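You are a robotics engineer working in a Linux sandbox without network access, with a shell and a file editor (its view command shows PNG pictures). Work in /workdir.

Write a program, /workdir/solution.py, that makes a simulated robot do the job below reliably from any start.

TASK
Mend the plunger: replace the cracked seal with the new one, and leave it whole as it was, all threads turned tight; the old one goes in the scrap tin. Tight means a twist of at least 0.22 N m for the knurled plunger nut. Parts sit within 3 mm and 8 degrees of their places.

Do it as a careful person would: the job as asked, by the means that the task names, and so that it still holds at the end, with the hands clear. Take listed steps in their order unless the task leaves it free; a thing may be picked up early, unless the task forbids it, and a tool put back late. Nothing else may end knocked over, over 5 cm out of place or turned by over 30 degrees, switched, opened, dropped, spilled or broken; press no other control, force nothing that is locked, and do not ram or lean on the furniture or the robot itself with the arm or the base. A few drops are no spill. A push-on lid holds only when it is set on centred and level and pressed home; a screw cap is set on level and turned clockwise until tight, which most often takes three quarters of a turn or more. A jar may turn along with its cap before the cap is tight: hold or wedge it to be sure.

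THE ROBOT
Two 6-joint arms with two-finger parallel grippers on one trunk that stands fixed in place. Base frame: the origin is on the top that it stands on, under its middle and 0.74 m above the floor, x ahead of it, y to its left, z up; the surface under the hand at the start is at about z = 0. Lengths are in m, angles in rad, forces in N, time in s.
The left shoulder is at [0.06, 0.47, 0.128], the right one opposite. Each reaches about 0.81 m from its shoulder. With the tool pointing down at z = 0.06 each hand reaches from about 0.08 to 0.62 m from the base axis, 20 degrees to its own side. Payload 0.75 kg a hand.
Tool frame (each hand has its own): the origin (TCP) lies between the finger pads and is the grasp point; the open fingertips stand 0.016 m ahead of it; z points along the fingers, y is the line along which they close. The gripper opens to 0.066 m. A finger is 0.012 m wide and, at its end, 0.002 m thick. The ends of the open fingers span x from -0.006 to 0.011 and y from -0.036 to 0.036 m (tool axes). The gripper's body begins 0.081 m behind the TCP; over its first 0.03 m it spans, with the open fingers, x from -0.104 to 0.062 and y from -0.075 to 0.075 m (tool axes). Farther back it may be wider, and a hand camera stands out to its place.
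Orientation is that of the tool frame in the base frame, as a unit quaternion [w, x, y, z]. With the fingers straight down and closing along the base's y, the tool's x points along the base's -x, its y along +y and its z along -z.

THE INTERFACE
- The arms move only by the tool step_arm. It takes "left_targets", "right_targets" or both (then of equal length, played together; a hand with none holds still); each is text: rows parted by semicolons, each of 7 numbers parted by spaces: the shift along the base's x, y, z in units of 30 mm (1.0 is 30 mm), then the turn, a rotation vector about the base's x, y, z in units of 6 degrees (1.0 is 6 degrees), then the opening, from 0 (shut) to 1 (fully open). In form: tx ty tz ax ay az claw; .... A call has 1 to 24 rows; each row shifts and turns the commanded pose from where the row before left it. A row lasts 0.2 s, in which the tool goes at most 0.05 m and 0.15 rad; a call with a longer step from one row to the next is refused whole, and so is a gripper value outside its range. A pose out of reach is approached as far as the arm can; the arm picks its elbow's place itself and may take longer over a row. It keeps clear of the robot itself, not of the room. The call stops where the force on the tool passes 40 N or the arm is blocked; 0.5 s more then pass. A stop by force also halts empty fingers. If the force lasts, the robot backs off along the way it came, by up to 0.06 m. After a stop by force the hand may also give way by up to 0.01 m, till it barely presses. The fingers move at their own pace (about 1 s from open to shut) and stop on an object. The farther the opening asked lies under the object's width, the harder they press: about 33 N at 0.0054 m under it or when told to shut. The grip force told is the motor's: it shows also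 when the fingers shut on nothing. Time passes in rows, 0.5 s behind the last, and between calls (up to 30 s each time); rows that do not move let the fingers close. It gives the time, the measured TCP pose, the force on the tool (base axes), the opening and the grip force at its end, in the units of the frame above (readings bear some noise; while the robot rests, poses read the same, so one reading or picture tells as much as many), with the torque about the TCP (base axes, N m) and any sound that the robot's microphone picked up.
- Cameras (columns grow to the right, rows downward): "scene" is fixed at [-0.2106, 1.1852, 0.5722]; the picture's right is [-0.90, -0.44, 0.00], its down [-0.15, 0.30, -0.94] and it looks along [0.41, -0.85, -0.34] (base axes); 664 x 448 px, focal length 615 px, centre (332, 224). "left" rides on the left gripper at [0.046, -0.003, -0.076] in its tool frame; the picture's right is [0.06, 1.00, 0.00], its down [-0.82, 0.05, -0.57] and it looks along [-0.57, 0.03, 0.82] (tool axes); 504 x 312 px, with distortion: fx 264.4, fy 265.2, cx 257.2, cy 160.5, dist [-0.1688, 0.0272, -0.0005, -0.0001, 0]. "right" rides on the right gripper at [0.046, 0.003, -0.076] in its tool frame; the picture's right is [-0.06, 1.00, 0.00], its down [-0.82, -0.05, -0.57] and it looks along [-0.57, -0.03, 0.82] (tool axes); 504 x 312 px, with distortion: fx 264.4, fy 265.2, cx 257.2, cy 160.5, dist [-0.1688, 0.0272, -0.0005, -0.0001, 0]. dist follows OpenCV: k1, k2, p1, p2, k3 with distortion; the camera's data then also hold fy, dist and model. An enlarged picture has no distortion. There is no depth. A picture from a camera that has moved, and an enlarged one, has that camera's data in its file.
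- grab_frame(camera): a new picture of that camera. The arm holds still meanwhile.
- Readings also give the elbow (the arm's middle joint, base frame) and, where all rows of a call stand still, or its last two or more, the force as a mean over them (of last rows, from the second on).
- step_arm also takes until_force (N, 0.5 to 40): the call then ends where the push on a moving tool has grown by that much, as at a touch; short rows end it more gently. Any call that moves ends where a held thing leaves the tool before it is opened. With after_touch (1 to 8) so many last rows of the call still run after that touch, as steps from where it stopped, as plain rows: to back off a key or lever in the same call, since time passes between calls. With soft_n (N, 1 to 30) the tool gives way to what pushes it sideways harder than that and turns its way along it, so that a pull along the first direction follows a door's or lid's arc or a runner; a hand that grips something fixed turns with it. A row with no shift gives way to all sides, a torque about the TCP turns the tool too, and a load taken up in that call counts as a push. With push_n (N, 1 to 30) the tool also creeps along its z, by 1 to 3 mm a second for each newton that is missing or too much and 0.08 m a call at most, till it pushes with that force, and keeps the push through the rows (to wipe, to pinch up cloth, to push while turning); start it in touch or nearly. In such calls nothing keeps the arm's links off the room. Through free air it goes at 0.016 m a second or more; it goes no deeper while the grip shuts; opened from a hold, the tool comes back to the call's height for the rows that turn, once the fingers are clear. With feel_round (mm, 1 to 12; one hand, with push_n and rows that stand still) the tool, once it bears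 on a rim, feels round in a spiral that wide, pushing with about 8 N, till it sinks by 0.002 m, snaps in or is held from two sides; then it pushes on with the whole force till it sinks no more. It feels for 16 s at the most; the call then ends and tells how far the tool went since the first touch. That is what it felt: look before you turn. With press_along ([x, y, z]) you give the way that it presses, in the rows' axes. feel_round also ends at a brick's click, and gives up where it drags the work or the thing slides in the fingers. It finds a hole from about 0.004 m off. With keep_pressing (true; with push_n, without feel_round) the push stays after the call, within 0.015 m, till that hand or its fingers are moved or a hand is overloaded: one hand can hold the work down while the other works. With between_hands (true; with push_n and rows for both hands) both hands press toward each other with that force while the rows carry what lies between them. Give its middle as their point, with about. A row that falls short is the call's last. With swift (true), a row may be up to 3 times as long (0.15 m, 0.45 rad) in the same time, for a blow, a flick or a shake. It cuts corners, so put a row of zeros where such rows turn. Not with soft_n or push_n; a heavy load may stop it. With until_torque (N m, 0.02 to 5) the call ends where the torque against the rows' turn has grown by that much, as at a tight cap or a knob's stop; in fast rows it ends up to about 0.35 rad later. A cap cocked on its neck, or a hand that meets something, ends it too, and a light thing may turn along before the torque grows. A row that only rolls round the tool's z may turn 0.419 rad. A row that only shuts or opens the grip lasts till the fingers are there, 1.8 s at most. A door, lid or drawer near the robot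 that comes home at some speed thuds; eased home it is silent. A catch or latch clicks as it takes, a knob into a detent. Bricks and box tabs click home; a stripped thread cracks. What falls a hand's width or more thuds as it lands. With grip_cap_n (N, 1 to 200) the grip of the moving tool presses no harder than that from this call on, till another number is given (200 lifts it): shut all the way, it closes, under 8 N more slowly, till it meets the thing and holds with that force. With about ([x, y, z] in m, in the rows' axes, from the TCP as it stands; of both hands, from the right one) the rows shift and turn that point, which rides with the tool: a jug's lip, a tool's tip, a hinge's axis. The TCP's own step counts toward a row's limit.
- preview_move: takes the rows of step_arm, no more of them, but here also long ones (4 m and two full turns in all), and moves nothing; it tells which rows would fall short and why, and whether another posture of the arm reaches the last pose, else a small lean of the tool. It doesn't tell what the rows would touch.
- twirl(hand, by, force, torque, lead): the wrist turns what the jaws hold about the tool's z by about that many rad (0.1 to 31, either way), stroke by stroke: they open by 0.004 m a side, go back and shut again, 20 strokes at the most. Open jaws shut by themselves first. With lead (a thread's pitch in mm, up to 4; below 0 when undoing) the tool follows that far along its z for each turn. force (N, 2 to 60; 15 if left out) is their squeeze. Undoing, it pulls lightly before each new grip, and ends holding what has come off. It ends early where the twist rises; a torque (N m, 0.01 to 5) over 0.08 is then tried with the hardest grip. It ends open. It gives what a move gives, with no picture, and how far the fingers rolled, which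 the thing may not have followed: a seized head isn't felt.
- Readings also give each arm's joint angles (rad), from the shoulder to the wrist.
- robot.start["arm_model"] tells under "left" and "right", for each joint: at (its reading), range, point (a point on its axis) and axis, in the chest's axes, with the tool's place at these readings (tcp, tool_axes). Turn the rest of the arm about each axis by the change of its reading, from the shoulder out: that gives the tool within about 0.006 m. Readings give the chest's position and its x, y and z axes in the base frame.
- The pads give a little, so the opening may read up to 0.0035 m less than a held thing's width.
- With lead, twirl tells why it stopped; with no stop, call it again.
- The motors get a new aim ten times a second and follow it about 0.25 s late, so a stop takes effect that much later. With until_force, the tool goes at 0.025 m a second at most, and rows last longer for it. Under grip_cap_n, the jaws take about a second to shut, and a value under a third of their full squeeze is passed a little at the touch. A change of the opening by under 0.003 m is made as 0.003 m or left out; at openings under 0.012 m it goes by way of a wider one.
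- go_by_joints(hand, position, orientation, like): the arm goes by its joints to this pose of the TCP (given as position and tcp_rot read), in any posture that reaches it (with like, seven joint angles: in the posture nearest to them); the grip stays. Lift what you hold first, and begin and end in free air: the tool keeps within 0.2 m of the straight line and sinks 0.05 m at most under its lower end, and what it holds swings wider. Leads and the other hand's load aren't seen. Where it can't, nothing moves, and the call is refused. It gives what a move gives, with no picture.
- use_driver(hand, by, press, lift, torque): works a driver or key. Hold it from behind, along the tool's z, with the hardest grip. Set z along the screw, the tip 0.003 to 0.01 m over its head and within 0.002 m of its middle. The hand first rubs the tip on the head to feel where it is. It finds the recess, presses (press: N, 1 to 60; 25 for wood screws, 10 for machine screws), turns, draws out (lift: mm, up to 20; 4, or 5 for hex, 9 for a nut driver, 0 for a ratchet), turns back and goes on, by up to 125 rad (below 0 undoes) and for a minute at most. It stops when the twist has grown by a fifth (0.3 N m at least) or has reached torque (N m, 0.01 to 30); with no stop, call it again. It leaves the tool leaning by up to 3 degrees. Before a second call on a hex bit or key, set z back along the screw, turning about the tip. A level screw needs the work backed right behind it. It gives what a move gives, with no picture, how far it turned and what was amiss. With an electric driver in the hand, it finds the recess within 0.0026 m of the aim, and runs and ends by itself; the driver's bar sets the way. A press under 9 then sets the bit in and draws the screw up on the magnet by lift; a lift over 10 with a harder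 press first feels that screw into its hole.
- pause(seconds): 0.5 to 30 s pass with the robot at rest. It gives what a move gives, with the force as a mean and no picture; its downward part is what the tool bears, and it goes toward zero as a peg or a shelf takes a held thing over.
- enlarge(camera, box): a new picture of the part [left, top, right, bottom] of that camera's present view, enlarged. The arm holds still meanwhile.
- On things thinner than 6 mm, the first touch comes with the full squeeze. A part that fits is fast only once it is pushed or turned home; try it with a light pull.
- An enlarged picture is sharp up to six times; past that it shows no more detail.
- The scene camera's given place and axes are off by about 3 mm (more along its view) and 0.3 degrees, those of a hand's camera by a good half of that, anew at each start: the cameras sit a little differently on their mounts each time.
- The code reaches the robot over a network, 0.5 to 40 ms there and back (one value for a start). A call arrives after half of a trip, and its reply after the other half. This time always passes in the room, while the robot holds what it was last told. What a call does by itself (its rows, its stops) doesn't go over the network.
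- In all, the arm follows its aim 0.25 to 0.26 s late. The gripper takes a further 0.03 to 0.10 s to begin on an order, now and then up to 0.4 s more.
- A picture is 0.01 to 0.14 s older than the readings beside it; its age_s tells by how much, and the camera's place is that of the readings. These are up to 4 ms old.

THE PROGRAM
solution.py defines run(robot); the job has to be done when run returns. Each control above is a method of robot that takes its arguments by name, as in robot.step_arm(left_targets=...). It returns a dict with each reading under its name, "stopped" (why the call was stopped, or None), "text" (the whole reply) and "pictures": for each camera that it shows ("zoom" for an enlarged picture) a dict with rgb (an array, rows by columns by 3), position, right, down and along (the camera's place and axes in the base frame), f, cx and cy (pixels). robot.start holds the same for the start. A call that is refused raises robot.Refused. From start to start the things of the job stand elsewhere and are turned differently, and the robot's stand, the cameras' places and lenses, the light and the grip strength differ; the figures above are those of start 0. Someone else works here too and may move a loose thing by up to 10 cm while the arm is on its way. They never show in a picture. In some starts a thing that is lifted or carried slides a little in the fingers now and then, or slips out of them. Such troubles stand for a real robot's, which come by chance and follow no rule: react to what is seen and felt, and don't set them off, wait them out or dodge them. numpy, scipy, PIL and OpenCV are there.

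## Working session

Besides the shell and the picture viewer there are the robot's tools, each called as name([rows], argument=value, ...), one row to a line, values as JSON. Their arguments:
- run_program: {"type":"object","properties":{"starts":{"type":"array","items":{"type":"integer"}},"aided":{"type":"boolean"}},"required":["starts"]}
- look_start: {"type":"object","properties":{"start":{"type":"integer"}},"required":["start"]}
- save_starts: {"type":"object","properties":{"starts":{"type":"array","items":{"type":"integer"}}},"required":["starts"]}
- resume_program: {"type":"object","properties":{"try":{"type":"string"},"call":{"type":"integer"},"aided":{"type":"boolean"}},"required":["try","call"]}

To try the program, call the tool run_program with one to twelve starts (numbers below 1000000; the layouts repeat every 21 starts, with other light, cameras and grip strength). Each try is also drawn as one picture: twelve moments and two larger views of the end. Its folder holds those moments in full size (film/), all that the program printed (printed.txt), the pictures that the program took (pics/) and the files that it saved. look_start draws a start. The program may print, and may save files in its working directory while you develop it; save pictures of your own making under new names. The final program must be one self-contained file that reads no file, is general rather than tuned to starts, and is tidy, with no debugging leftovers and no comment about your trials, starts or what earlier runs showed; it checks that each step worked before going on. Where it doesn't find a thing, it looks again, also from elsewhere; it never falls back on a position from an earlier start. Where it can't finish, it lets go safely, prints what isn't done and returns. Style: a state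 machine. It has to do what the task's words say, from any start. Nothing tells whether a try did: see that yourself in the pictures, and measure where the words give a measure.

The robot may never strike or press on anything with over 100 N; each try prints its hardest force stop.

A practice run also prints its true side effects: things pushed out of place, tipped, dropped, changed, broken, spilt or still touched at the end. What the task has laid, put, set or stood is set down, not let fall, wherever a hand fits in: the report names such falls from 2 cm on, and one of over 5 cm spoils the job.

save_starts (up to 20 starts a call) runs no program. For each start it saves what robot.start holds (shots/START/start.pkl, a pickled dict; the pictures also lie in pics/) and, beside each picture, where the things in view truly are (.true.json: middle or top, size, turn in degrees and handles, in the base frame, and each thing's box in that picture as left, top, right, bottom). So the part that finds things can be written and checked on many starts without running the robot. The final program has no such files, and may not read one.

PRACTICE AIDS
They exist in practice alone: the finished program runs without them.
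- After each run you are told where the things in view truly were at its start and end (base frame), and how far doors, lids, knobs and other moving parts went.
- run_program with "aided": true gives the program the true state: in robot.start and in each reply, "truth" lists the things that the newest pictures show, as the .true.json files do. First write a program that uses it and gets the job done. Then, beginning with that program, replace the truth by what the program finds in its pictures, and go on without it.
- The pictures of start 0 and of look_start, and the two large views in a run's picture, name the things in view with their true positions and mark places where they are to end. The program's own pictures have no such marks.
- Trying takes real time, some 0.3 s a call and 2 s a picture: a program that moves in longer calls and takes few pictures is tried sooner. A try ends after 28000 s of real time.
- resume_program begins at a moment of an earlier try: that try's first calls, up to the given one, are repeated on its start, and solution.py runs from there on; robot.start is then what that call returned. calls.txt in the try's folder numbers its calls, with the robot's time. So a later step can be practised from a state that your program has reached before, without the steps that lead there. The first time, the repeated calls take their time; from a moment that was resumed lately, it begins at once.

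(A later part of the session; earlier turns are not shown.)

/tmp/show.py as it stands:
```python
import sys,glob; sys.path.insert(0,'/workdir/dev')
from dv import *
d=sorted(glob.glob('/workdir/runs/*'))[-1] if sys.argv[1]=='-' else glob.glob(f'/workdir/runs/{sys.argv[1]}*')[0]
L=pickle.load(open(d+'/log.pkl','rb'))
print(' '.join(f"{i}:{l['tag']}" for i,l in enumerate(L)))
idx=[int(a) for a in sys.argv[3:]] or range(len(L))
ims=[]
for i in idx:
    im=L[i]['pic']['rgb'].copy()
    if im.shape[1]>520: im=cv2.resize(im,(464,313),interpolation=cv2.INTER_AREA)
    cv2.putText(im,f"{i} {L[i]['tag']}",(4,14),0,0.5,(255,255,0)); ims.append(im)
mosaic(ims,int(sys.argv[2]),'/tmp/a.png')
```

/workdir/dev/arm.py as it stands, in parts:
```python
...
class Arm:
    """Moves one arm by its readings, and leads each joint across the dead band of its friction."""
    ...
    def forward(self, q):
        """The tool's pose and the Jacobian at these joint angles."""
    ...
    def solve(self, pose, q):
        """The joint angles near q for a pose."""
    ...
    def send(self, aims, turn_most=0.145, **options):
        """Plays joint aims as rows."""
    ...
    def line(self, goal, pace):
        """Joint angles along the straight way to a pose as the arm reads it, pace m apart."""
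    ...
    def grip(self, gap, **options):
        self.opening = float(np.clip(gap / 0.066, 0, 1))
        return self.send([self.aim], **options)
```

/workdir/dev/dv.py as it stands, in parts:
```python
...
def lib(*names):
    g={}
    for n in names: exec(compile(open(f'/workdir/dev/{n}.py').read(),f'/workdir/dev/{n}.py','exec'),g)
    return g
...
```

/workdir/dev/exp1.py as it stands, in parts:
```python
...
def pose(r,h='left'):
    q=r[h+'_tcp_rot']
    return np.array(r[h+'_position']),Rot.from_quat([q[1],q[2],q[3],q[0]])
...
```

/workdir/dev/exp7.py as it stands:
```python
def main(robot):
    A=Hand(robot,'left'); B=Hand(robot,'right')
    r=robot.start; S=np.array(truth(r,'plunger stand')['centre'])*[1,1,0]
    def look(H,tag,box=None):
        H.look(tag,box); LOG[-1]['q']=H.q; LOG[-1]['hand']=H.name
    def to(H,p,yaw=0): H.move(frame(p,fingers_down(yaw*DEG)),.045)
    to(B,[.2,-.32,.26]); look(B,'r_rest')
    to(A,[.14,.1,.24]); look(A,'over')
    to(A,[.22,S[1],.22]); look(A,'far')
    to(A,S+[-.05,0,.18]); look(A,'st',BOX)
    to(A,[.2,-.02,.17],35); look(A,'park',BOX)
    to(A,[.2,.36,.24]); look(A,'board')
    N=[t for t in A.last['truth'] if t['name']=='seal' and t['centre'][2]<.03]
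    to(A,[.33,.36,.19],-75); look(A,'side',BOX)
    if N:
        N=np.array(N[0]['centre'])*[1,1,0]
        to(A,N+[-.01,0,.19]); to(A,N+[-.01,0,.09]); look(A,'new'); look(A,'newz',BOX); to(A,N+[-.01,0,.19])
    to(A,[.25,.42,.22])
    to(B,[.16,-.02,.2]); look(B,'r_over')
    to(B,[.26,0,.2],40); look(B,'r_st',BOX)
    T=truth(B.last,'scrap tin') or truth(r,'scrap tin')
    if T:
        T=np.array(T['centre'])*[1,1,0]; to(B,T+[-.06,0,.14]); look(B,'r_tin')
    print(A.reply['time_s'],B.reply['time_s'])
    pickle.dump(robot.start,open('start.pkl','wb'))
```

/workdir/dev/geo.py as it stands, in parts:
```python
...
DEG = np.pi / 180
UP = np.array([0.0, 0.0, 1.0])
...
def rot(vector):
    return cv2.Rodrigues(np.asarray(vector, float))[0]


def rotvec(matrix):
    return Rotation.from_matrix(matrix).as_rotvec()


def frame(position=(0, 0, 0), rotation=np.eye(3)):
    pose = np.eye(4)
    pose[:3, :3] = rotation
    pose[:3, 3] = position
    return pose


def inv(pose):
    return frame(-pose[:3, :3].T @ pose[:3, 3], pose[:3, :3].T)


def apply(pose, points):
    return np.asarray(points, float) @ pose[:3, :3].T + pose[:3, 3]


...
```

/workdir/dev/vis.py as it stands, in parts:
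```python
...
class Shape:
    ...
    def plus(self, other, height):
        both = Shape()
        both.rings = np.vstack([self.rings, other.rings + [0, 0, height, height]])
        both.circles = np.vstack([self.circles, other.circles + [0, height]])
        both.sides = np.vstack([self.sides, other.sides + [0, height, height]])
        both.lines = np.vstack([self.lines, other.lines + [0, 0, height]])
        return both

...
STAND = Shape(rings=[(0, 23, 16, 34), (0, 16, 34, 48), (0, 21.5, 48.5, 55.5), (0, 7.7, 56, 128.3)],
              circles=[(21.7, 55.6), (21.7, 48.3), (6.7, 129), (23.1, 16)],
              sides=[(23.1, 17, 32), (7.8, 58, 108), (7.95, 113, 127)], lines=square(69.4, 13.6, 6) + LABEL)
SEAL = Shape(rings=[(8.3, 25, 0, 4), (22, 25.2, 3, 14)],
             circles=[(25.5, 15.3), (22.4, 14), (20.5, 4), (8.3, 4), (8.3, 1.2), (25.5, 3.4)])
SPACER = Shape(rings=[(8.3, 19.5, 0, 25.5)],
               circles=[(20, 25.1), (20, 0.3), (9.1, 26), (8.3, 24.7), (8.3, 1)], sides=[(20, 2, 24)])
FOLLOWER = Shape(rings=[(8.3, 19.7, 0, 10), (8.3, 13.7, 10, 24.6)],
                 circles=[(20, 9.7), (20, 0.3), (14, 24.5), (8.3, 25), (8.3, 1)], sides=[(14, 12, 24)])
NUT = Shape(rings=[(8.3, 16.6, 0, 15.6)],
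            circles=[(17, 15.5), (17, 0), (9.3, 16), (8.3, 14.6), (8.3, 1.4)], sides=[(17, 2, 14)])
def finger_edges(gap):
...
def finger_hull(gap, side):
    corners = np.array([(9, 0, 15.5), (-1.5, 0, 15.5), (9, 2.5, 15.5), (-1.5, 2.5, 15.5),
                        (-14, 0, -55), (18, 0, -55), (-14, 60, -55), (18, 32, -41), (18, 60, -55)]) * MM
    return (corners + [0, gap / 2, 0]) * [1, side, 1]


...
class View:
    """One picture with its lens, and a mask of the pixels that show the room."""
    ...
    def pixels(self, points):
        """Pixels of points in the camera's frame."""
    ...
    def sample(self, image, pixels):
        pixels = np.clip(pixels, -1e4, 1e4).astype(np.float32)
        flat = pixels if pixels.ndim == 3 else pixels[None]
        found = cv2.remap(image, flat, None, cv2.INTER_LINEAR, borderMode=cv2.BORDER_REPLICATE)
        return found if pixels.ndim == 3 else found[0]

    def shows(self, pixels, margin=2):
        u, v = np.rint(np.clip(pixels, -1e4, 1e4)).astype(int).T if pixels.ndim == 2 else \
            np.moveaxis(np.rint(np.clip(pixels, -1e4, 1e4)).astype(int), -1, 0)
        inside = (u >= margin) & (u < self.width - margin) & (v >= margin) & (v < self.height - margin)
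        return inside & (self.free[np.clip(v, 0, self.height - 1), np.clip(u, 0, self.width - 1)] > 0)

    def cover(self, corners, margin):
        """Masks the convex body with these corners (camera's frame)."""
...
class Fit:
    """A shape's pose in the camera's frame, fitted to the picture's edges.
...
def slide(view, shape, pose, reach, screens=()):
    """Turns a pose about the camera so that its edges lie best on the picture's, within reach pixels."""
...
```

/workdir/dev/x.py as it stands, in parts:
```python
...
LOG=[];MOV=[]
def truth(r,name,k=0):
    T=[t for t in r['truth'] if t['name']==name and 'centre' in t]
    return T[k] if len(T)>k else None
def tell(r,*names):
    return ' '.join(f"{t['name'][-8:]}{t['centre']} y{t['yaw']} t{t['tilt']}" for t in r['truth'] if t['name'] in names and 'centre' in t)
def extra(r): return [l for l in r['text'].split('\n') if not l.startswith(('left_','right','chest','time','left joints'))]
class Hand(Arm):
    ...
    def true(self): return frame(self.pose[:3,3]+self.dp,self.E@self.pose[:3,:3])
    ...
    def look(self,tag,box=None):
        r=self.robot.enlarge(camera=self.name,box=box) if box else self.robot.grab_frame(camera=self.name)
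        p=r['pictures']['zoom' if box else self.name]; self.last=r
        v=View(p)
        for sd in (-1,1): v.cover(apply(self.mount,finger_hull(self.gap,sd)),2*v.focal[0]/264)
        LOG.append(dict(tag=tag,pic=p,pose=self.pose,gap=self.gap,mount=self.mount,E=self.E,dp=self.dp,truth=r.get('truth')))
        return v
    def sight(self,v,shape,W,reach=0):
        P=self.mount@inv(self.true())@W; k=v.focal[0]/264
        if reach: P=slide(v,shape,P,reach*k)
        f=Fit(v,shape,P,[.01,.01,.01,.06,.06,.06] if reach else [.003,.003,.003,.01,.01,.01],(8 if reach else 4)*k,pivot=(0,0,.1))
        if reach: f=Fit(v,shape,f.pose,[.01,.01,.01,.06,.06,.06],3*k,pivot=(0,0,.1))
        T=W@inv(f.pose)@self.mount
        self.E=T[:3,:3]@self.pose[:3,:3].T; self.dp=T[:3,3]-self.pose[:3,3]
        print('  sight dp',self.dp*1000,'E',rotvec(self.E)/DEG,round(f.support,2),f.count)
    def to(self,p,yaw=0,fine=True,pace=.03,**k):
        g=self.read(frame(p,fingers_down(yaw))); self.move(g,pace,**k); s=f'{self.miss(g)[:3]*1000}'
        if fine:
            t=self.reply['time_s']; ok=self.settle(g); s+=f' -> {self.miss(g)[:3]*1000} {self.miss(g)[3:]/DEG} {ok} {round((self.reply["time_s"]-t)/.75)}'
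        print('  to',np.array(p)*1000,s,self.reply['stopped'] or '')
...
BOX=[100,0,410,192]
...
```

```bash
cd /workdir; cat > /tmp/off2.py <<'EOF'
import sys,glob; sys.path.insert(0,'/workdir/dev')
from dv import *
globals().update(lib('geo','vis','arm'))
np.set_printoptions(precision=1)
def stack(n):
    s=STAND
    for sh,z in [(SEAL,.056),(SPACER,.06),(SEAL,.086),(FOLLOWER,.09),(NUT,.115)][:n]: s=s.plus(sh,z)
    return s
def view(l):
    v=View(l['pic'])
    for sd in (-1,1): v.cover(apply(l['mount'],finger_hull(l['gap'],sd)),2*v.focal[0]/264)
    return v
class F: pass
if __name__=='__main__':
  OUT={}
  for k in [7,13,17,4,10,15,8,20]:
    d=f'/workdir/runs/010_start{k}/'; L=pickle.load(open(d+'log.pkl','rb')); S=pickle.load(open(d+'start.pkl','rb')); f_=F(); f_.start=S
    t=[t for t in S['truth'] if t['name']=='plunger stand'][0]; W=frame([*t['centre'][:2],0],rot(UP*t['yaw']*DEG)); print('start',k)
    last={}; OUT[k]=[]
    for l in L:
        A=Arm(f_,l['hand']); v=view(l); kk=v.focal[0]/264
        E=last.get(l['hand'],np.eye(4)); T0=frame(l['pose'][:3,3]+E[:3,3],E[:3,:3]@l['pose'][:3,:3])
        if l['tag'] in ('over','far','st','park','side','r_st'):
            P=slide(v,stack(5),l['mount']@inv(T0)@W,30*kk); f=Fit(v,stack(5),P,[.01]*3+[.06]*3,6*kk,pivot=(0,0,.06)); f=Fit(v,stack(5),f.pose,[.01]*3+[.06]*3,3*kk,pivot=(0,0,.06)); T=W@inv(f.pose)@l['mount']
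        elif l['tag']=='newz':
            n=[t for t in l['truth'] if t['name']=='seal' and t['centre'][2]<.03][0]; Wn=frame([*n['centre'][:2],.009])
            P=slide(v,SEAL,l['mount']@inv(T0)@Wn,30*kk); f=Fit(v,SEAL,P,[.01]*3+[.06,.06,1e-5],6*kk); f=Fit(v,SEAL,f.pose,[.01]*3+[.1,.1,1e-5],3*kk); T=Wn@inv(f.pose)@l['mount']
        else: continue
        e=np.r_[T[:3,3]-l['pose'][:3,3],rotvec(T[:3,:3]@l['pose'][:3,:3].T)]; last[l['hand']]=frame(e[:3],rot(e[3:]))
        J=A.forward(l['q'])[1]; OUT[k].append((l['tag'],l['hand'],e,J,l['pose'],f.support))
        if k in (7,13,17,4): print('  ',l['tag'].ljust(5),e[:3]*1000,e[3:]/DEG,'dq',np.linalg.solve(J,e)/DEG,round(f.support,2))
  pickle.dump(OUT,open('/tmp/off.pkl','wb'))
  for k,O in OUT.items():
    O=[o for o in O if o[1]=='left' and o[0]!='newz']; s=np.array([1,1,1,.2*17.45,.2*17.45,.3*17.45])*1e-3
    A=np.vstack([o[3]/s[:,None] for o in O]); b=np.concatenate([o[2]/s for o in O]); dq=np.linalg.lstsq(A,b,rcond=None)[0]
    r=np.array([o[2]-o[3]@dq for o in O]); c=np.array([o[2] for o in O]); c-=c.mean(0)
    print(k,'joint',dq/DEG,'rms',r.std(0)*[1e3,1e3,1e3,57,57,57],'const rms',c.std(0)*[1e3,1e3,1e3,57,57,57])
EOF
python3 /tmp/off2.py
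```

```text
start 7
   over  [ 7.1 10.9  1.4] [2.8 2.8 1.7] dq [-2.5  0.5 -0.9  2.1  3.8 -0.7] 0.91
   far   [ 5.5 10.5  1.8] [2.4 3.3 1.7] dq [-2.2  1.  -1.7  2.1  4.2 -0.5] 0.89
   st    [4.7 9.4 1.2] [1.4 3.6 2. ] dq [-1.9  1.7 -3.   2.   4.6  0.1] 0.9
   park  [10.4 12.4 12. ] [1.8 4.9 1.2] dq [-3.2  0.7 -3.5  4.2  5.9 -1.6] 1.0
   side  [10.4 12.4 12. ] [1.8 4.9 1.2] dq [-3.1  4.  -6.3  0.1  7.5 -1.8] 0.0
   newz  [6.  1.8 1.6] [-2.   8.5 -0.1] dq [-2.2  5.7 -8.1  3.6 10.5 -3.8] 0.88
   r_st  [ 7.4 -5.6  3.5] [-3.   0.9  2.3] dq [-0.9  3.  -5.8 -0.4  6.  -3.3] 0.94
start 13
   over  [-13.4  -6.6   2.5] [-2.8  2.5  0.5] dq [ 0.6 -0.8  0.6  3.  -2.   1.3] 0.93
   far   [-9.6 -5.7  2.3] [-3.3  2.2  0.4] dq [-0.  -1.4  1.7  3.2 -2.6  0.7] 0.93
   st    [-6.9 -4.2  1.7] [-3.9  1.6  0.4] dq [-0.4 -2.4  3.8  3.4 -3.8  0.3] 0.93
   park  [-4.  -1.6  1.1] [-4.1  3.3  0.1] dq [-1.2 -2.7  4.4  4.3 -4.7 -0.9] 1.0
   side  [-4.  -1.6  1.1] [-4.1  3.3  0.1] dq [-2.9  0.4 -0.6  5.1  1.7 -3.5] 0.0
   newz  [-5.1 -5.   0.9] [-3.9  0.8 -0.4] dq [-0.8 -1.4  1.5  3.7 -2.3 -2.8] 0.95
   r_st  [ 2.6 -4.4 -0.2] [-1.   0.7  0.6] dq [-0.5  0.4 -0.6  0.2  1.4 -1.2] 0.91
start 17
   over  [ -1.1 -11.3  -1. ] [-1.9 -4.5  0.1] dq [ 2.7  0.2 -0.1 -4.  -2.9  2.5] 0.89
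   far   [ -6.8 -13.7   0.8] [-1.3 -4.8 -0.3] dq [ 3.8 -0.3  0.2 -3.8 -3.1  3.5] 0.86
   st    [ -1.7 -10.3  -0.2] [ 0.  -4.7 -0.1] dq [ 2.6 -0.8  1.2 -3.6 -3.4  2.6] 0.88
   park  [-1.3 -8.9  2.8] [-2.  -5.7 -0.9] dq [ 2.3 -1.1  1.3 -4.9 -3.7  1.2] 1.0
   side  [-0.1 -2.5 -0.3] [ 2.8 -5.9  1.3] dq [ 3.8 -2.7  2.7 -4.9 -4.4  5.8] 1.0
   newz  [ 3.2 -2.1  3.3] [ 2.6 -3.1  1.2] dq [ 2.7 -1.1  0.4 -3.8 -1.5  5.7] 0.92
   r_st  [ 6.7 -3.3 -0.1] [-0.6  3.9 -0.4] dq [-2.1  2.2 -3.9  3.3  3.7 -1.1] 0.98
start 4
   over  [-0.4  7.2  3.1] [-0.1  3.5 -0.7] dq [-2.  -0.9  0.6  3.5  1.  -2.6] 0.94
   far   [-0.9  5.4  3.8] [-0.7  3.7 -0.7] dq [-2.1 -0.4 -0.1  3.7  1.5 -2.8] 0.9
   st    [-0.6  3.8  2.1] [-1.5  3.3 -0.7] dq [-1.8 -0.1 -0.3  3.5  1.2 -2.5] 0.9
   park  [-0.6  3.8  2.1] [-1.5  3.3 -0.7] dq [-1.5 -1.5  2.2  3.6 -1.2 -2. ] 0.0
   side  [0.9 0.3 3. ] [-2.5  2.6 -0.3] dq [-2.4  1.  -1.6  3.3  2.1 -3.2] 1.0
   newz  [0.8 0.  0.4] [-2.6  2.9 -0.4] dq [-2.   1.3 -1.7  3.7  2.4 -4. ] 0.91
   r_st  [-1.9  2.1 -0.7] [0.9 0.8 3.4] dq [-0.1 -0.3  0.6  1.1 -0.8 -3.4] 0.92
start 10
start 15
start 8
start 20
7 joint [-2.4  1.7 -3.5  2.   5.5 -0.8] rms [5.  3.5 5.2 1.2 0.8 0.4] const rms [2.4 1.2 5.2 0.5 0.9 0.3]
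13 joint [-0.6 -1.   1.2  3.7 -1.8 -0.2] rms [2.4 4.  1.6 0.5 1.6 0.5] const rms [3.6 2.  0.6 0.5 0.7 0.2]
17 joint [ 2.8 -0.9  1.2 -4.1 -3.7  2.9] rms [4.8 2.7 1.  0.2 0.7 1. ] const rms [2.4 3.8 1.3 1.8 0.6 0.7]
4 joint [-1.8 -0.2 -0.3  3.5  1.2 -2.5] rms [2.7 1.6 0.9 0.6 0.3 0.1] const rms [0.6 2.3 0.7 0.8 0.4 0.1]
10 joint [ 0.7 -0.7  1.3  0.7 -2.7  2.6] rms [2.5 1.9 0.7 0.2 0.5 0.2] const rms [1.4 1.2 0.5 0.3 1.  0.2]
15 joint [ 1.5  0.6 -0.6 -3.5  0.7  4.2] rms [3.5 1.6 0.5 0.4 0.2 0.4] const rms [3.4 1.7 0.4 0.6 0.9 0.2]
8 joint [-1.7  1.2 -2.3  1.3  4.8  0.3] rms [2.9 2.1 1.8 0.3 0.3 0.3] const rms [1.4 2.  1.7 0.9 0.9 0.2]
20 joint [-0.7 -0.2  0.4  1.5  0.3 -2.4] rms [1.9 1.1 0.4 0.3 0.1 0.1] const rms [1.2 1.5 0.4 0.4 0.1 0.1]
```

```bash
cd /workdir; sed -i 's|glob.glob(f./workdir/runs/{sys.argv\[1\]}\*.)\[0\]|sorted(glob.glob(f"/workdir/runs/{sys.argv[1]}*"))[0]|' /tmp/show.py; python3 /tmp/show.py 010_start7 4
```

```text
0:r_rest 1:over 2:far 3:st 4:park 5:board 6:side 7:new 8:newz 9:r_over 10:r_st 11:r_tin
```

View /tmp/a.png

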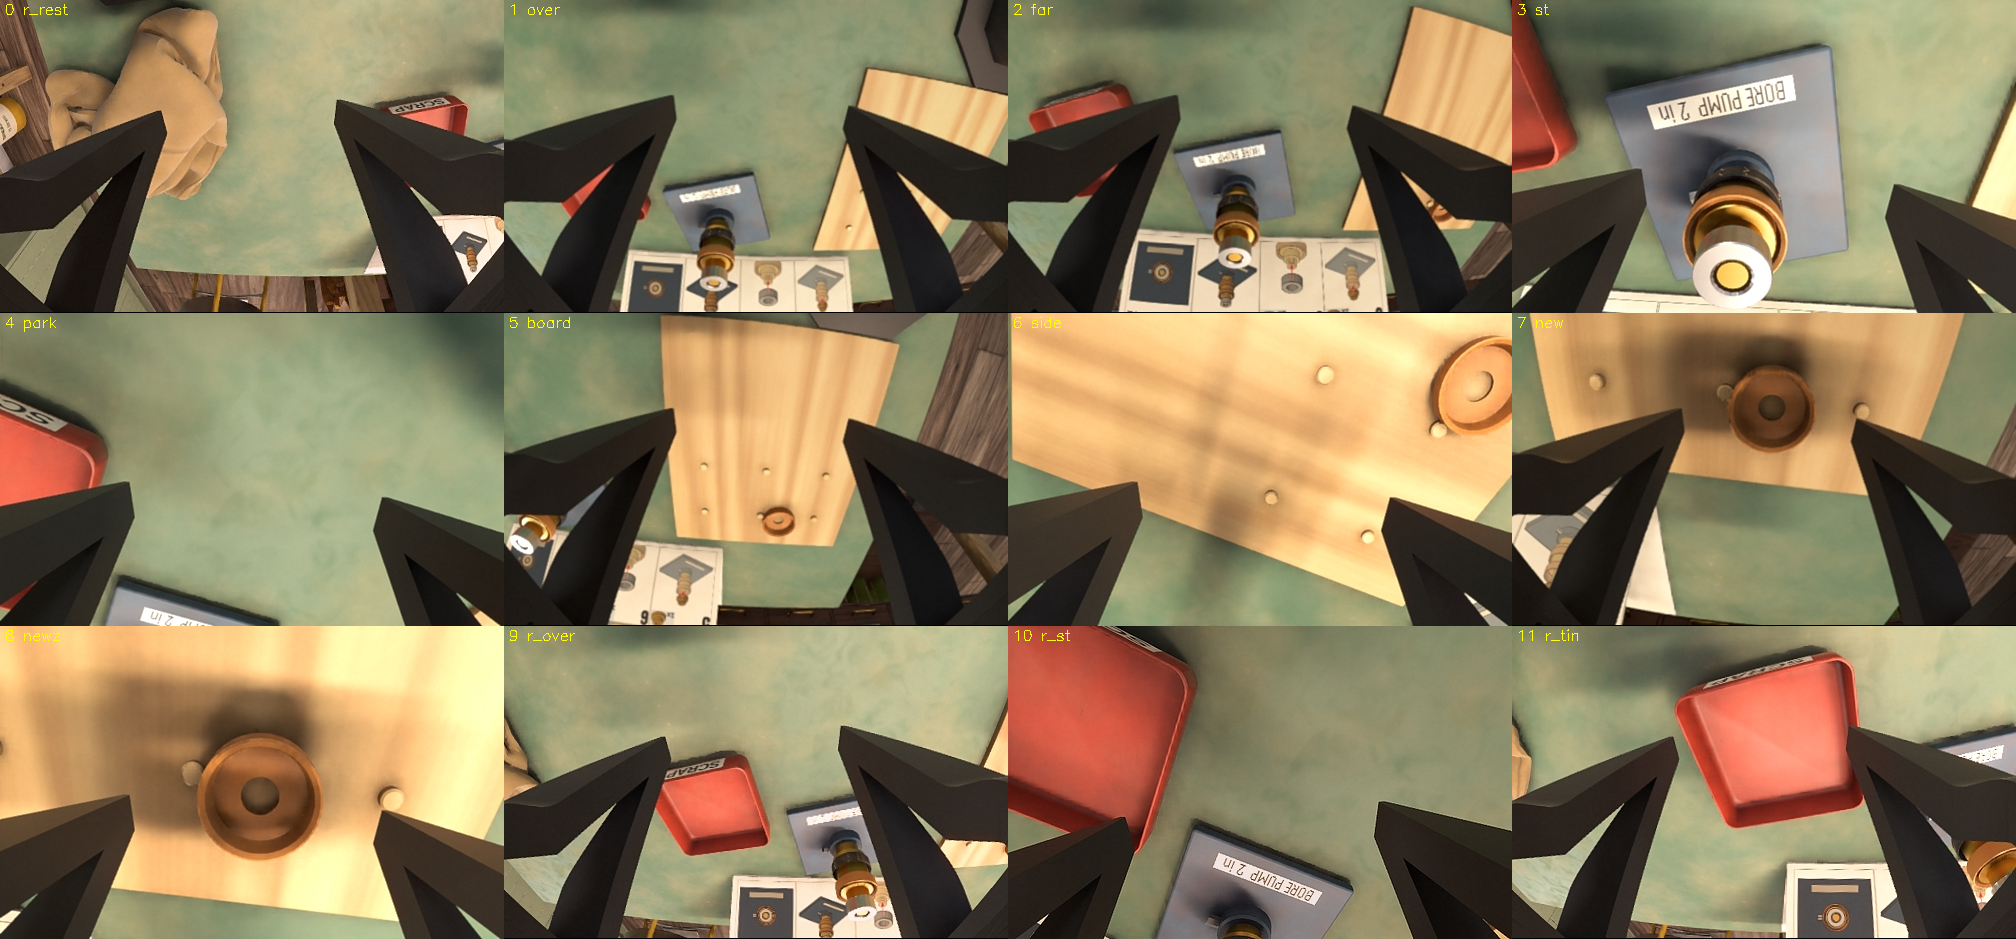

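```bash
cd /workdir; cat > /tmp/off3.py <<'EOF'
import pickle,numpy as np
np.set_printoptions(precision=1,suppress=True,linewidth=200)
OUT=pickle.load(open('/tmp/off.pkl','rb')); U=np.array([1e3,1e3,1e3,57.3,57.3,57.3])
R={m:{'over':[],'newz':[]} for m in 'abc'}
for k,O in OUT.items():
    D={o[0]:o for o in O}; e,J=D['st'][2:4]
    dq=np.linalg.solve(J,e); w=np.linalg.solve(J[3:,3:],e[3:])
    for t in ('over','newz'):
        if t not in D: continue
        e2,J2=D[t][2:4]
        R['a'][t].append((e2-e)*U); R['b'][t].append((e2-J2@dq)*U); R['c'][t].append((e2-np.r_[e[:3],J2[3:,3:]@w])*U)
for t in ('over','newz'):
    for m in 'abc': print(t,m,np.sqrt(np.median(np.array(R[m][t])**2,0)),np.abs(R[m][t]).max(0))
print(np.array(R['c']['newz']));print(np.array(R['c']['over']))
EOF
python3 /tmp/off3.py
```

```text
over a [2.8 2.4 0.8 1.1 0.9 0.2] [9.4 3.4 1.6 1.9 1.5 0.6]
over b [1.7 4.3 0.7 0.3 0.2 0.1] [7.7 7.9 6.2 0.3 0.3 0.2]
over c [2.8 2.4 0.8 0.3 0.2 0.1] [9.4 3.4 1.6 0.3 0.4 0.3]
newz a [1.8 3.8 1.  0.9 0.9 0.6] [4.9 9.4 4.6 3.4 4.9 2.2]
newz b [3.2 1.2 2.7 0.3 0.6 1.8] [5.7 4.3 5.2 0.7 5.  3.1]
newz c [1.8 3.8 1.  0.3 0.6 1.8] [4.9 9.4 4.6 0.7 5.  3.1]
[[ 1.3 -7.6  0.4 -0.7  5.  -3.1]
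 [ 1.8 -0.7 -0.7  0.   0.4 -2.6]
 [ 4.9  8.2  3.5  0.4  0.7  2.9]
 [ 1.3 -3.7 -1.7  0.2  1.2 -1.2]
 [ 1.8  1.1  1.1  0.3  0.1  0. ]
 [ 3.6  0.8  4.6 -0.2  0.4  1.6]
 [-1.8 -9.4 -0.8  0.2  0.7 -2.1]
 [ 1.8 -3.8  0.2  0.4  0.5 -0.5]]
[[ 2.3  1.5  0.2  0.1  0.1 -0.3]
 [-6.5 -2.3  0.8  0.3 -0.3 -0.1]
 [ 0.5 -1.  -0.8  0.3 -0.4 -0.2]
 [ 0.2  3.4  1.1 -0.2 -0.1  0.1]
 [-3.5 -2.4 -1.   0.3  0.   0.1]
 [ 9.4  1.3 -0.2  0.3  0.1  0.2]
 [ 3.2  2.8  1.6 -0.3 -0.2 -0. ]
 [ 0.2  3.1 -0.8 -0.3 -0.2  0.1]]
```

```bash
cd /workdir; cat > /tmp/col.py <<'EOF'
import sys; sys.path.insert(0,'/tmp')
from off2 import *
im=np.full((900,1100,3),255,np.uint8)
def put(c,col,r=3):
    c=np.asarray(c,float)+4; u=np.log(c[0]/c[1]); w=np.log(c[2]/c[1]); cv2.circle(im,(int(350+u*450),int(300-w*450)),r,col,-1)
for a in np.arange(-.6,1.6,.2): cv2.line(im,(int(350+a*450),0),(int(350+a*450),900),(220,220,220) if abs(a)>.01 else (0,0,0)); cv2.line(im,(0,int(300+a*450)),(1100,int(300+a*450)),(220,220,220) if abs(a)>.01 else (0,0,0))
rng=np.random.default_rng(0)
def samp(v,P,pts,col):
    px=v.pixels(apply(P,pts)); ok=v.shows(px)
    if ok.any():
        for c in v.sample(v.smooth,px[ok]): put(c,col,2)
for k in range(21):
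    S=pickle.load(open(f'/workdir/shots/{k}/start.pkl','rb')); TT=sum([json.load(open(f'/workdir/shots/{k}/pics/000_{h}.true.json'))['things'] for h in ('left','right')],[])
    f_=F(); f_.start=S; A=Arm(f_,'left'); t=[t for t in TT if t['name']=='plunger stand'][0]
    v=View(S['pictures']['left']); W=frame([*t['centre'][:2],0],rot(UP*t['yaw']*DEG))
    mount=Fit(v,finger_edges(A.gap),inv(v.pose)@A.pose,[.003,.003,.003,.002,.002,.002],12).pose
    for sd in (-1,1): v.cover(apply(mount,finger_hull(A.gap,sd)),2)
    P=slide(v,stack(5),inv(v.pose)@W,30); f=Fit(v,stack(5),P,[.01]*3+[.06]*3,6,pivot=(0,0,.06)); C=f.pose@inv(W)
    samp(v,f.pose,np.c_[rng.uniform(-.06,.06,14),rng.uniform(-.04,-.028,14),np.full(14,.016)],(0,0,255))
    samp(v,f.pose,np.c_[rng.uniform(-.07,.07,20),rng.uniform(-.14,-.075,20),np.zeros(20)],(0,160,0))
    b=[t for t in TT if 'board' in t['name'] and 'plunger' in t['name']][0]
    samp(v,C,np.array(b['centre'])+rng.uniform(-.1,.1,(14,3))*[1,1,0],(200,180,100))
    n=[t for t in TT if t['name']=='seal' and t['centre'][2]<.03]
    if n: a=rng.uniform(0,6.3,10); samp(v,C,np.array(n[0]['centre'])+np.c_[np.cos(a),np.sin(a),0*a]*.016,(255,100,0))
    n=[t for t in TT if t['name']=='scrap tin' and 'centre' in t]
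    if n:
        B=Arm(f_,'right'); v=View(S['pictures']['right'])
        for sd in (-1,1): v.cover(apply(inv(v.pose)@B.pose,finger_hull(B.gap,sd)),5)
        samp(v,inv(v.pose),np.array(n[0]['centre'])+rng.uniform(-.03,.03,(10,3))*[1,1,0],(200,0,80))
Image.fromarray(im).save('/tmp/a.png')
EOF
python3 /tmp/col.py
```

```text
(no output)
```

View /tmp/a.png

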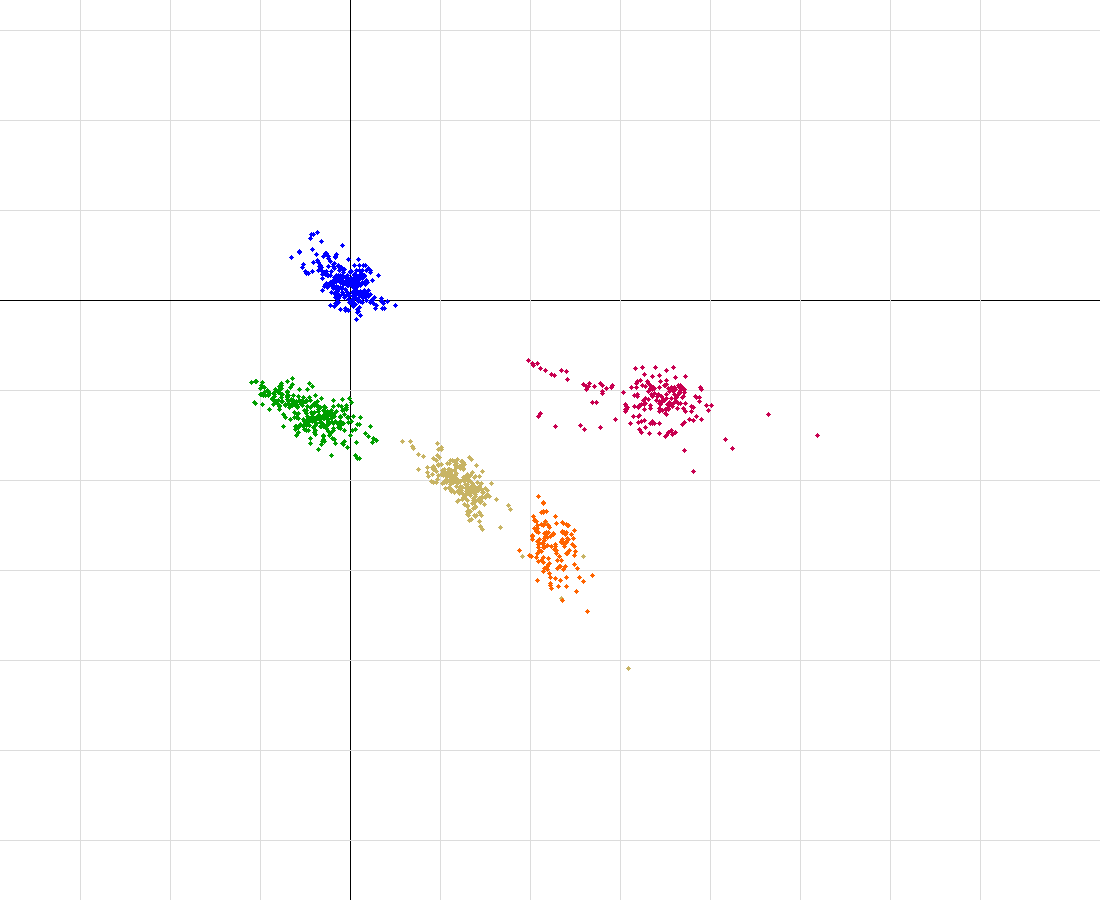

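```bash
cd /workdir; cat dev/exp5.py; cut -c1-230 runs/008_start12/printed.txt | sed -n 8,48p; python3 - <<'EOF'
import pickle,numpy as np
np.set_printoptions(precision=1,suppress=True,linewidth=200)
for r in ('008','009'):
    M=pickle.load(open(f'/workdir/runs/{r}_start12/mov.pkl','rb'))
    T=np.array([m['trim'] for m in M])*1000; print(r,len(M),'trim mean',T.mean(0),'sd',T.std(0),'step sd',np.diff(T,axis=0).std(0))
EOF
```

```text
def roll(A,q5,rise=0,step=0.4,**k):
    q=A.q.copy(); n=int(abs(q5-q[5])/step)+1
    if rise==0:
        d=(q5-q[5])/n; z=-A.pose[:3,2]
        z=-A.forward(A.q+A.SAG+A.lead)[0][:3,2]
        row=' '.join(f'{v:.5f}' for v in [0,0,0,*(z*d/(6*DEG)),A.opening])
        r=A.robot.step_arm(left_targets=';'.join([row]*n),**k); A.note(r); return r
    path=[];P=A.forward(q)[0]
    for u in np.arange(1,n+1)/n:
        p=A.solve(frame(P[:3,3]+UP*rise*u,P[:3,:3]),q)[0]; p[5]=q[5]+(q5-q[5])*u; path.append(p)
    return A.follow(path,free=False,**k)
def main(robot):
    A=Hand(robot,'left')
    robot.step_arm(right_targets=';'.join(['-0.1 -1 0 0 0 0 1']*5))
    t=truth(robot.start,'plunger stand'); S=np.array([*t['centre'][:2],0]); W=frame(S,rot(UP*t['yaw']*DEG))
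    A.to(S+[-0.05,0,.21],fine=False)
    A.sight(A.look('over'),stack(5),W,30)
    A.to(S+[0,0,.155])
    A.sight(A.look('abovez',BOX),stack(5),W)
    A.to(S+[0.0,0,.126],pace=.01)
    A.grip(0.046)
    h=0.115
    for k in range(16):
        r=roll(A,-1.2); print('back',extra(r),A.q,A.true()[:3,3]*1000)
        v=A.look(f'n{k}',BOX)
        A.sight(v,stack(4),W)
        P=A.mount@inv(A.true())@W
        f=Fit(v,NUT,P@frame([0,0,h]),[.0005,.0005,.003,.01,.01,1e-4],8); hh=(inv(P)@f.pose)[:3,3]; h=hh[2]
        T=A.true(); yaw=np.arctan2(-T[1,0],-T[0,0])
        A.to(S+[0,0,h+0.010],yaw)
        A.grip(0); z0=A.true()[2,3]
        r=roll(A,1.94,rise=0.001,step=.14); z1=A.true()[:3,3]
        print(k,'nut',hh*1000,round(f.support,2),'z',round(z0*1000,1),z1*1000,A.gap,extra(r),r['left_wrist_torque'],tell(A.last,'knurled plunger nut','plunger stand'))
        if h>0.122:
            lead=A.lead.copy()
            A.move(frame(A.pose[:3,3]+[0,0,.005],A.pose[:3,:3]),free=False); print('   pull',A.true()[:3,3]*1000,A.reply['left_contact_force'])
            r=scene(robot,'tw',S+[0,0,.12]); print(tell(r,'knurled plunger nut','plunger stand'))
            if A.true()[2,3]-z1[2]>0.003: break
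            A.move(frame(z1-A.dp,A.pose[:3,:3]),free=False)
        A.grip(0.046)
    A.move(frame(A.pose[:3,3]+[0,0,.02],A.pose[:3,:3]))
    A.look('off',BOX); r=scene(robot,'off',S+[0,0,.12],.04); print(tell(r,'knurled plunger nut','plunger stand'))
  to [381.  123.  126.1] [-2.7  0.2 -3.6] -> [0.1 0.1 0. ] [-0.3 -0.1 -0.1] True 5 
0 nut [ -0.2   0.  116.1] 0.97 z 126.4 [379.9 121.4 129.4] 0.0322 [] [-0.11, -0.18, -0.07] er stand[0.381, 0.123, 0.065] y-97.0 t0 nger nut[0.381, 0.123, 0.123] y-97.0 t0
back [] [ 0.8  0.4  1.3 -0.   1.4 -1.2] [382.5 121.2 132.2]
  sight dp [-0.   0.9  1.3] E [ 0.1  0.2 -2.7] 0.63 418
  to [381.  123.  127.2] [  3.2  -0.6 -11.1] -> [ 0.4  0.5 -1.4] [ 0.   0.2 -0.3] False 8 
1 nut [ -0.3   0.  117.2] 0.97 z 128.8 [380.5 122.4 130.7] 0.0322 [] [0.22, 0.0, -0.08] er stand[0.381, 0.123, 0.065] y-97.0 t0 nger nut[0.381, 0.123, 0.124] y76.0 t0
back [] [ 0.8  0.4  1.3 -0.   1.4 -1.2] [381.2 122.1 133.4]
  sight dp [0.2 1.  1.1] E [ 0.1  0.2 -2.6] 0.66 422
  to [381.  123.  128.2] [ 3.  -1.7  0.4] -> [ 0.3  0.4 -0.2] [0.3 0.3 0.1] True 3 
2 nut [ -0.3  -0.  118.2] 0.94 z 128.4 [380.6 123.7 130. ] 0.0322 [] [-0.22, -0.36, -0.1] er stand[0.381, 0.123, 0.065] y-97.0 t0 nger nut[0.381, 0.123, 0.125] y-106.0 t0
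back [] [ 0.8  0.4  1.3 -0.   1.4 -1.2] [380.3 121.9 130.4]
  sight dp [0.6 0.7 1.5] E [-0.3  0.4 -2.8] 0.62 416
  to [381.  123.  129.4] [ 1.9 -2.8 -1.1] -> [ 0.3 -0.3  0.3] [ 0.1  0.2 -0.1] True 6 
3 nut [ -0.6   0.  119.4] 0.9 z 129.3 [380.7 123.1 131. ] 0.0322 [] [0.11, -0.02, -0.08] er stand[0.381, 0.123, 0.065] y-97.0 t0 nger nut[0.381, 0.123, 0.126] y74.0 t0
back [] [ 0.8  0.4  1.3 -0.   1.4 -1.2] [380.9 122.5 130.3]
  sight dp [0.7 0.8 1.6] E [-0.4  0.3 -2.8] 0.63 418
  to [381.  123.  130.2] [ 3.5 -2.4 -2. ] -> [-0.4  0.2  0.6] [-0.3 -0.1 -0. ] True 7 
4 nut [ -0.6   0.1 120.2] 0.94 z 129.9 [381.  124.1 131.9] 0.0322 [] [-0.19, -0.35, -0.07] er stand[0.381, 0.123, 0.065] y-97.0 t0 nger nut[0.381, 0.123, 0.127] y-107.0 t0
back [] [ 0.8  0.4  1.3 -0.   1.4 -1.2] [379.9 122.4 132.4]
  sight dp [0.8 0.1 1.6] E [-0.5  0.3 -3.1] 0.62 424
  to [381.  123.  131.2] [ 1.  -4.  -1.4] -> [-0.1 -0.  -1. ] [0.  0.1 0.2] True 5 
5 nut [ -0.8  -0.  121.2] 0.91 z 132.4 [380.9 124.2 134.3] 0.0322 [] [-0.27, -0.35, -0.06] er stand[0.381, 0.124, 0.065] y-97.0 t0 nger nut[0.381, 0.124, 0.128] y74.0 t0
back [] [ 0.8  0.4  1.3 -0.   1.4 -1.2] [380.  121.7 134.6]
  sight dp [ 0.7 -0.4  1.3] E [-0.5  0.3 -3.4] 0.61 428
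  to [381.  123.  132.2] [ 0.4 -1.9 -1.9] -> [-0.4 -0.2 -0.3] [-0.   0.5 -0.4] True 5 
6 nut [ -0.9  -0.2 122.2] 0.94 z 132.8 [380.1 125.  134.4] 0.0322 [] [-0.31, -0.49, -0.08] er stand[0.38, 0.125, 0.065] y-96.0 t0 nger nut[0.38, 0.125, 0.129] y-106.0 t0
   pull [378.2 127.  135.8] [-9.9, 12.3, -24.1]
er stand[0.378, 0.128, 0.065] y-96.0 t0 nger nut[0.378, 0.128, 0.13] y74.0 t0
back [] [ 0.8  0.4  1.3 -0.   1.5 -1.2] [379.6 125.4 130.9]
  sight dp [ 2.5 -0.5  1.4] E [-1.1  0.1 -3.9] 0.45 429
  to [381.  123.  129.1] [ 3.3 -2.8 -3.3] -> [ 0.1  0.5 -0.3] [0.4 0.5 0.5] True 2 
7 nut [ -0.2  -0.8 119.1] 0.28 z 128.2 [382.1 130.9 127.9] 0.0302 [] [-0.21, -0.17, -0.1] er stand[0.378, 0.128, 0.065] y-96.0 t0 nger nut[0.378, 0.128, 0.13] y74.0 t0
back [] [ 0.8  0.4  1.3 -0.   1.4 -1.2] [378.3 121.9 120.8]
  sight dp [ 2.5 -1.1  2.2] E [-1.1  0.1 -4.5] 0.41 396
  to [381.  123.  128.3] [ 3.5 -4.1  2.1] -> [ 0.4 -0.1 -1.1] [ 0.4 -0.3 -0.3] True 5 
8 nut [  0.   -0.4 118.3] 0.34 z 129.2 [381.2 128.5 128.7] 0.0298 [] [-0.15, -0.12, -0.12] er stand[0.378, 0.128, 0.065] y-96.0 t0 nger nut[0.378, 0.128, 0.131] y-105.0 t0
back [] [ 0.8  0.4  1.3 -0.   1.4 -1.2] [381.5 123.2 123.1]
  sight dp [ 2.9 -1.6  2.5] E [-1.1  0.2 -4.6] 0.44 406
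  to [381.  123.  129.1] [-1.4 -2.4 -4.5] -> [ 0.1  0.  -1. ] [-0.1  0.1 -0.2] True 7 
9 nut [ -0.4  -0.8 119.1] 0.45 z 130.1 [381.5 127.8 129.6] 0.0298 [] [-0.08, -0.17, -0.11] er stand[0.378, 0.128, 0.065] y-96.0 t0 nger nut[0.378, 0.128, 0.132] y75.0 t0
back [] [ 0.8  0.4  1.3 -0.   1.4 -1.2] [379.6 122.1 121.9]Traceback (most recent call last):
  File "<stdin>", line 4, in <module>
FileNotFoundError: [Errno 2] No such file or directory: '/workdir/runs/008_start12/mov.pkl'
```

```bash
cd /workdir; cat > dev/exp8.py <<'EOF'
def roll(A,d,n=1,**k):
    aims=[A.aim+np.eye(6)[5]*d*(i+1)/n for i in range(n)]
    return A.send(aims,turn_most=.41,**k)
def main(robot):
    A=Hand(robot,'left')
    robot.step_arm(right_targets=';'.join(['-0.1 -1 0 0 0 0 1']*5))
    t=truth(robot.start,'plunger stand'); S=np.array([*t['centre'][:2],0]); W=frame(S,rot(UP*t['yaw']*DEG))
    A.to(S+[-0.05,0,.2],fine=False); A.sight(A.look('over'),stack(5),W,30)
    A.to(S+[0,0,.16]); A.sight(A.look('abovez',BOX),stack(5),W)
    A.to(S+[0.0,0,.128],pace=.01); A.grip(0); q0=A.q[5]
    def show(): return f"{A.q[5]-q0:.3f}/{(A.aim-A.q)[5]*1000:.0f}/{A.reply['left_wrist_torque'][2]:.2f}"
    print('grip',A.reply['left_finger_force'],A.gap)
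    s=[]
    for d in [.01]*4+[.04]*6+[.15]*5: roll(A,d); s.append(show())
    print('undo',*s); s=[]
    roll(A,1.0,4); roll(A,-1.0,4); print(show())
    r=roll(A,-2.0,20,until_torque=0.12); print('stop',show(),r['stopped'],extra(r),A.true()[:3,3]*1000,r['time_s'])
    for i in range(3): A.send([A.aim]); print(show(),A.true()[:3,3]*1000)
    for d in [-.04]*30:
        r=roll(A,d); s.append(show()+''.join(e for e in extra(r) if 'ound' in e or 'crack' in e))
    print('tight',*s)
    print(tell(A.robot.grab_frame(camera='left'),'knurled plunger nut','plunger stand'))
    A.grip(.05); print(show())
    for p in [S+[0,0,.16],S+[0,0,.18]]: A.to(p,fine=False); print(A.trim*1000)
    for l in LOG[:2]:
        v=View(l['pic']); v0=View(robot.start['pictures']['left'])
        print('picture pose',((v.pose@inv(v0.pose)@Arm(robot,'left').pose)[:3,3]-l['pose'][:3,3])*1000,l['pic']['position'],l['pic'].get('age_s'))
EOF
cat dev/geo.py dev/vis.py dev/arm.py dev/x.py dev/exp8.py > solution.py
```

```text
(no output)
```

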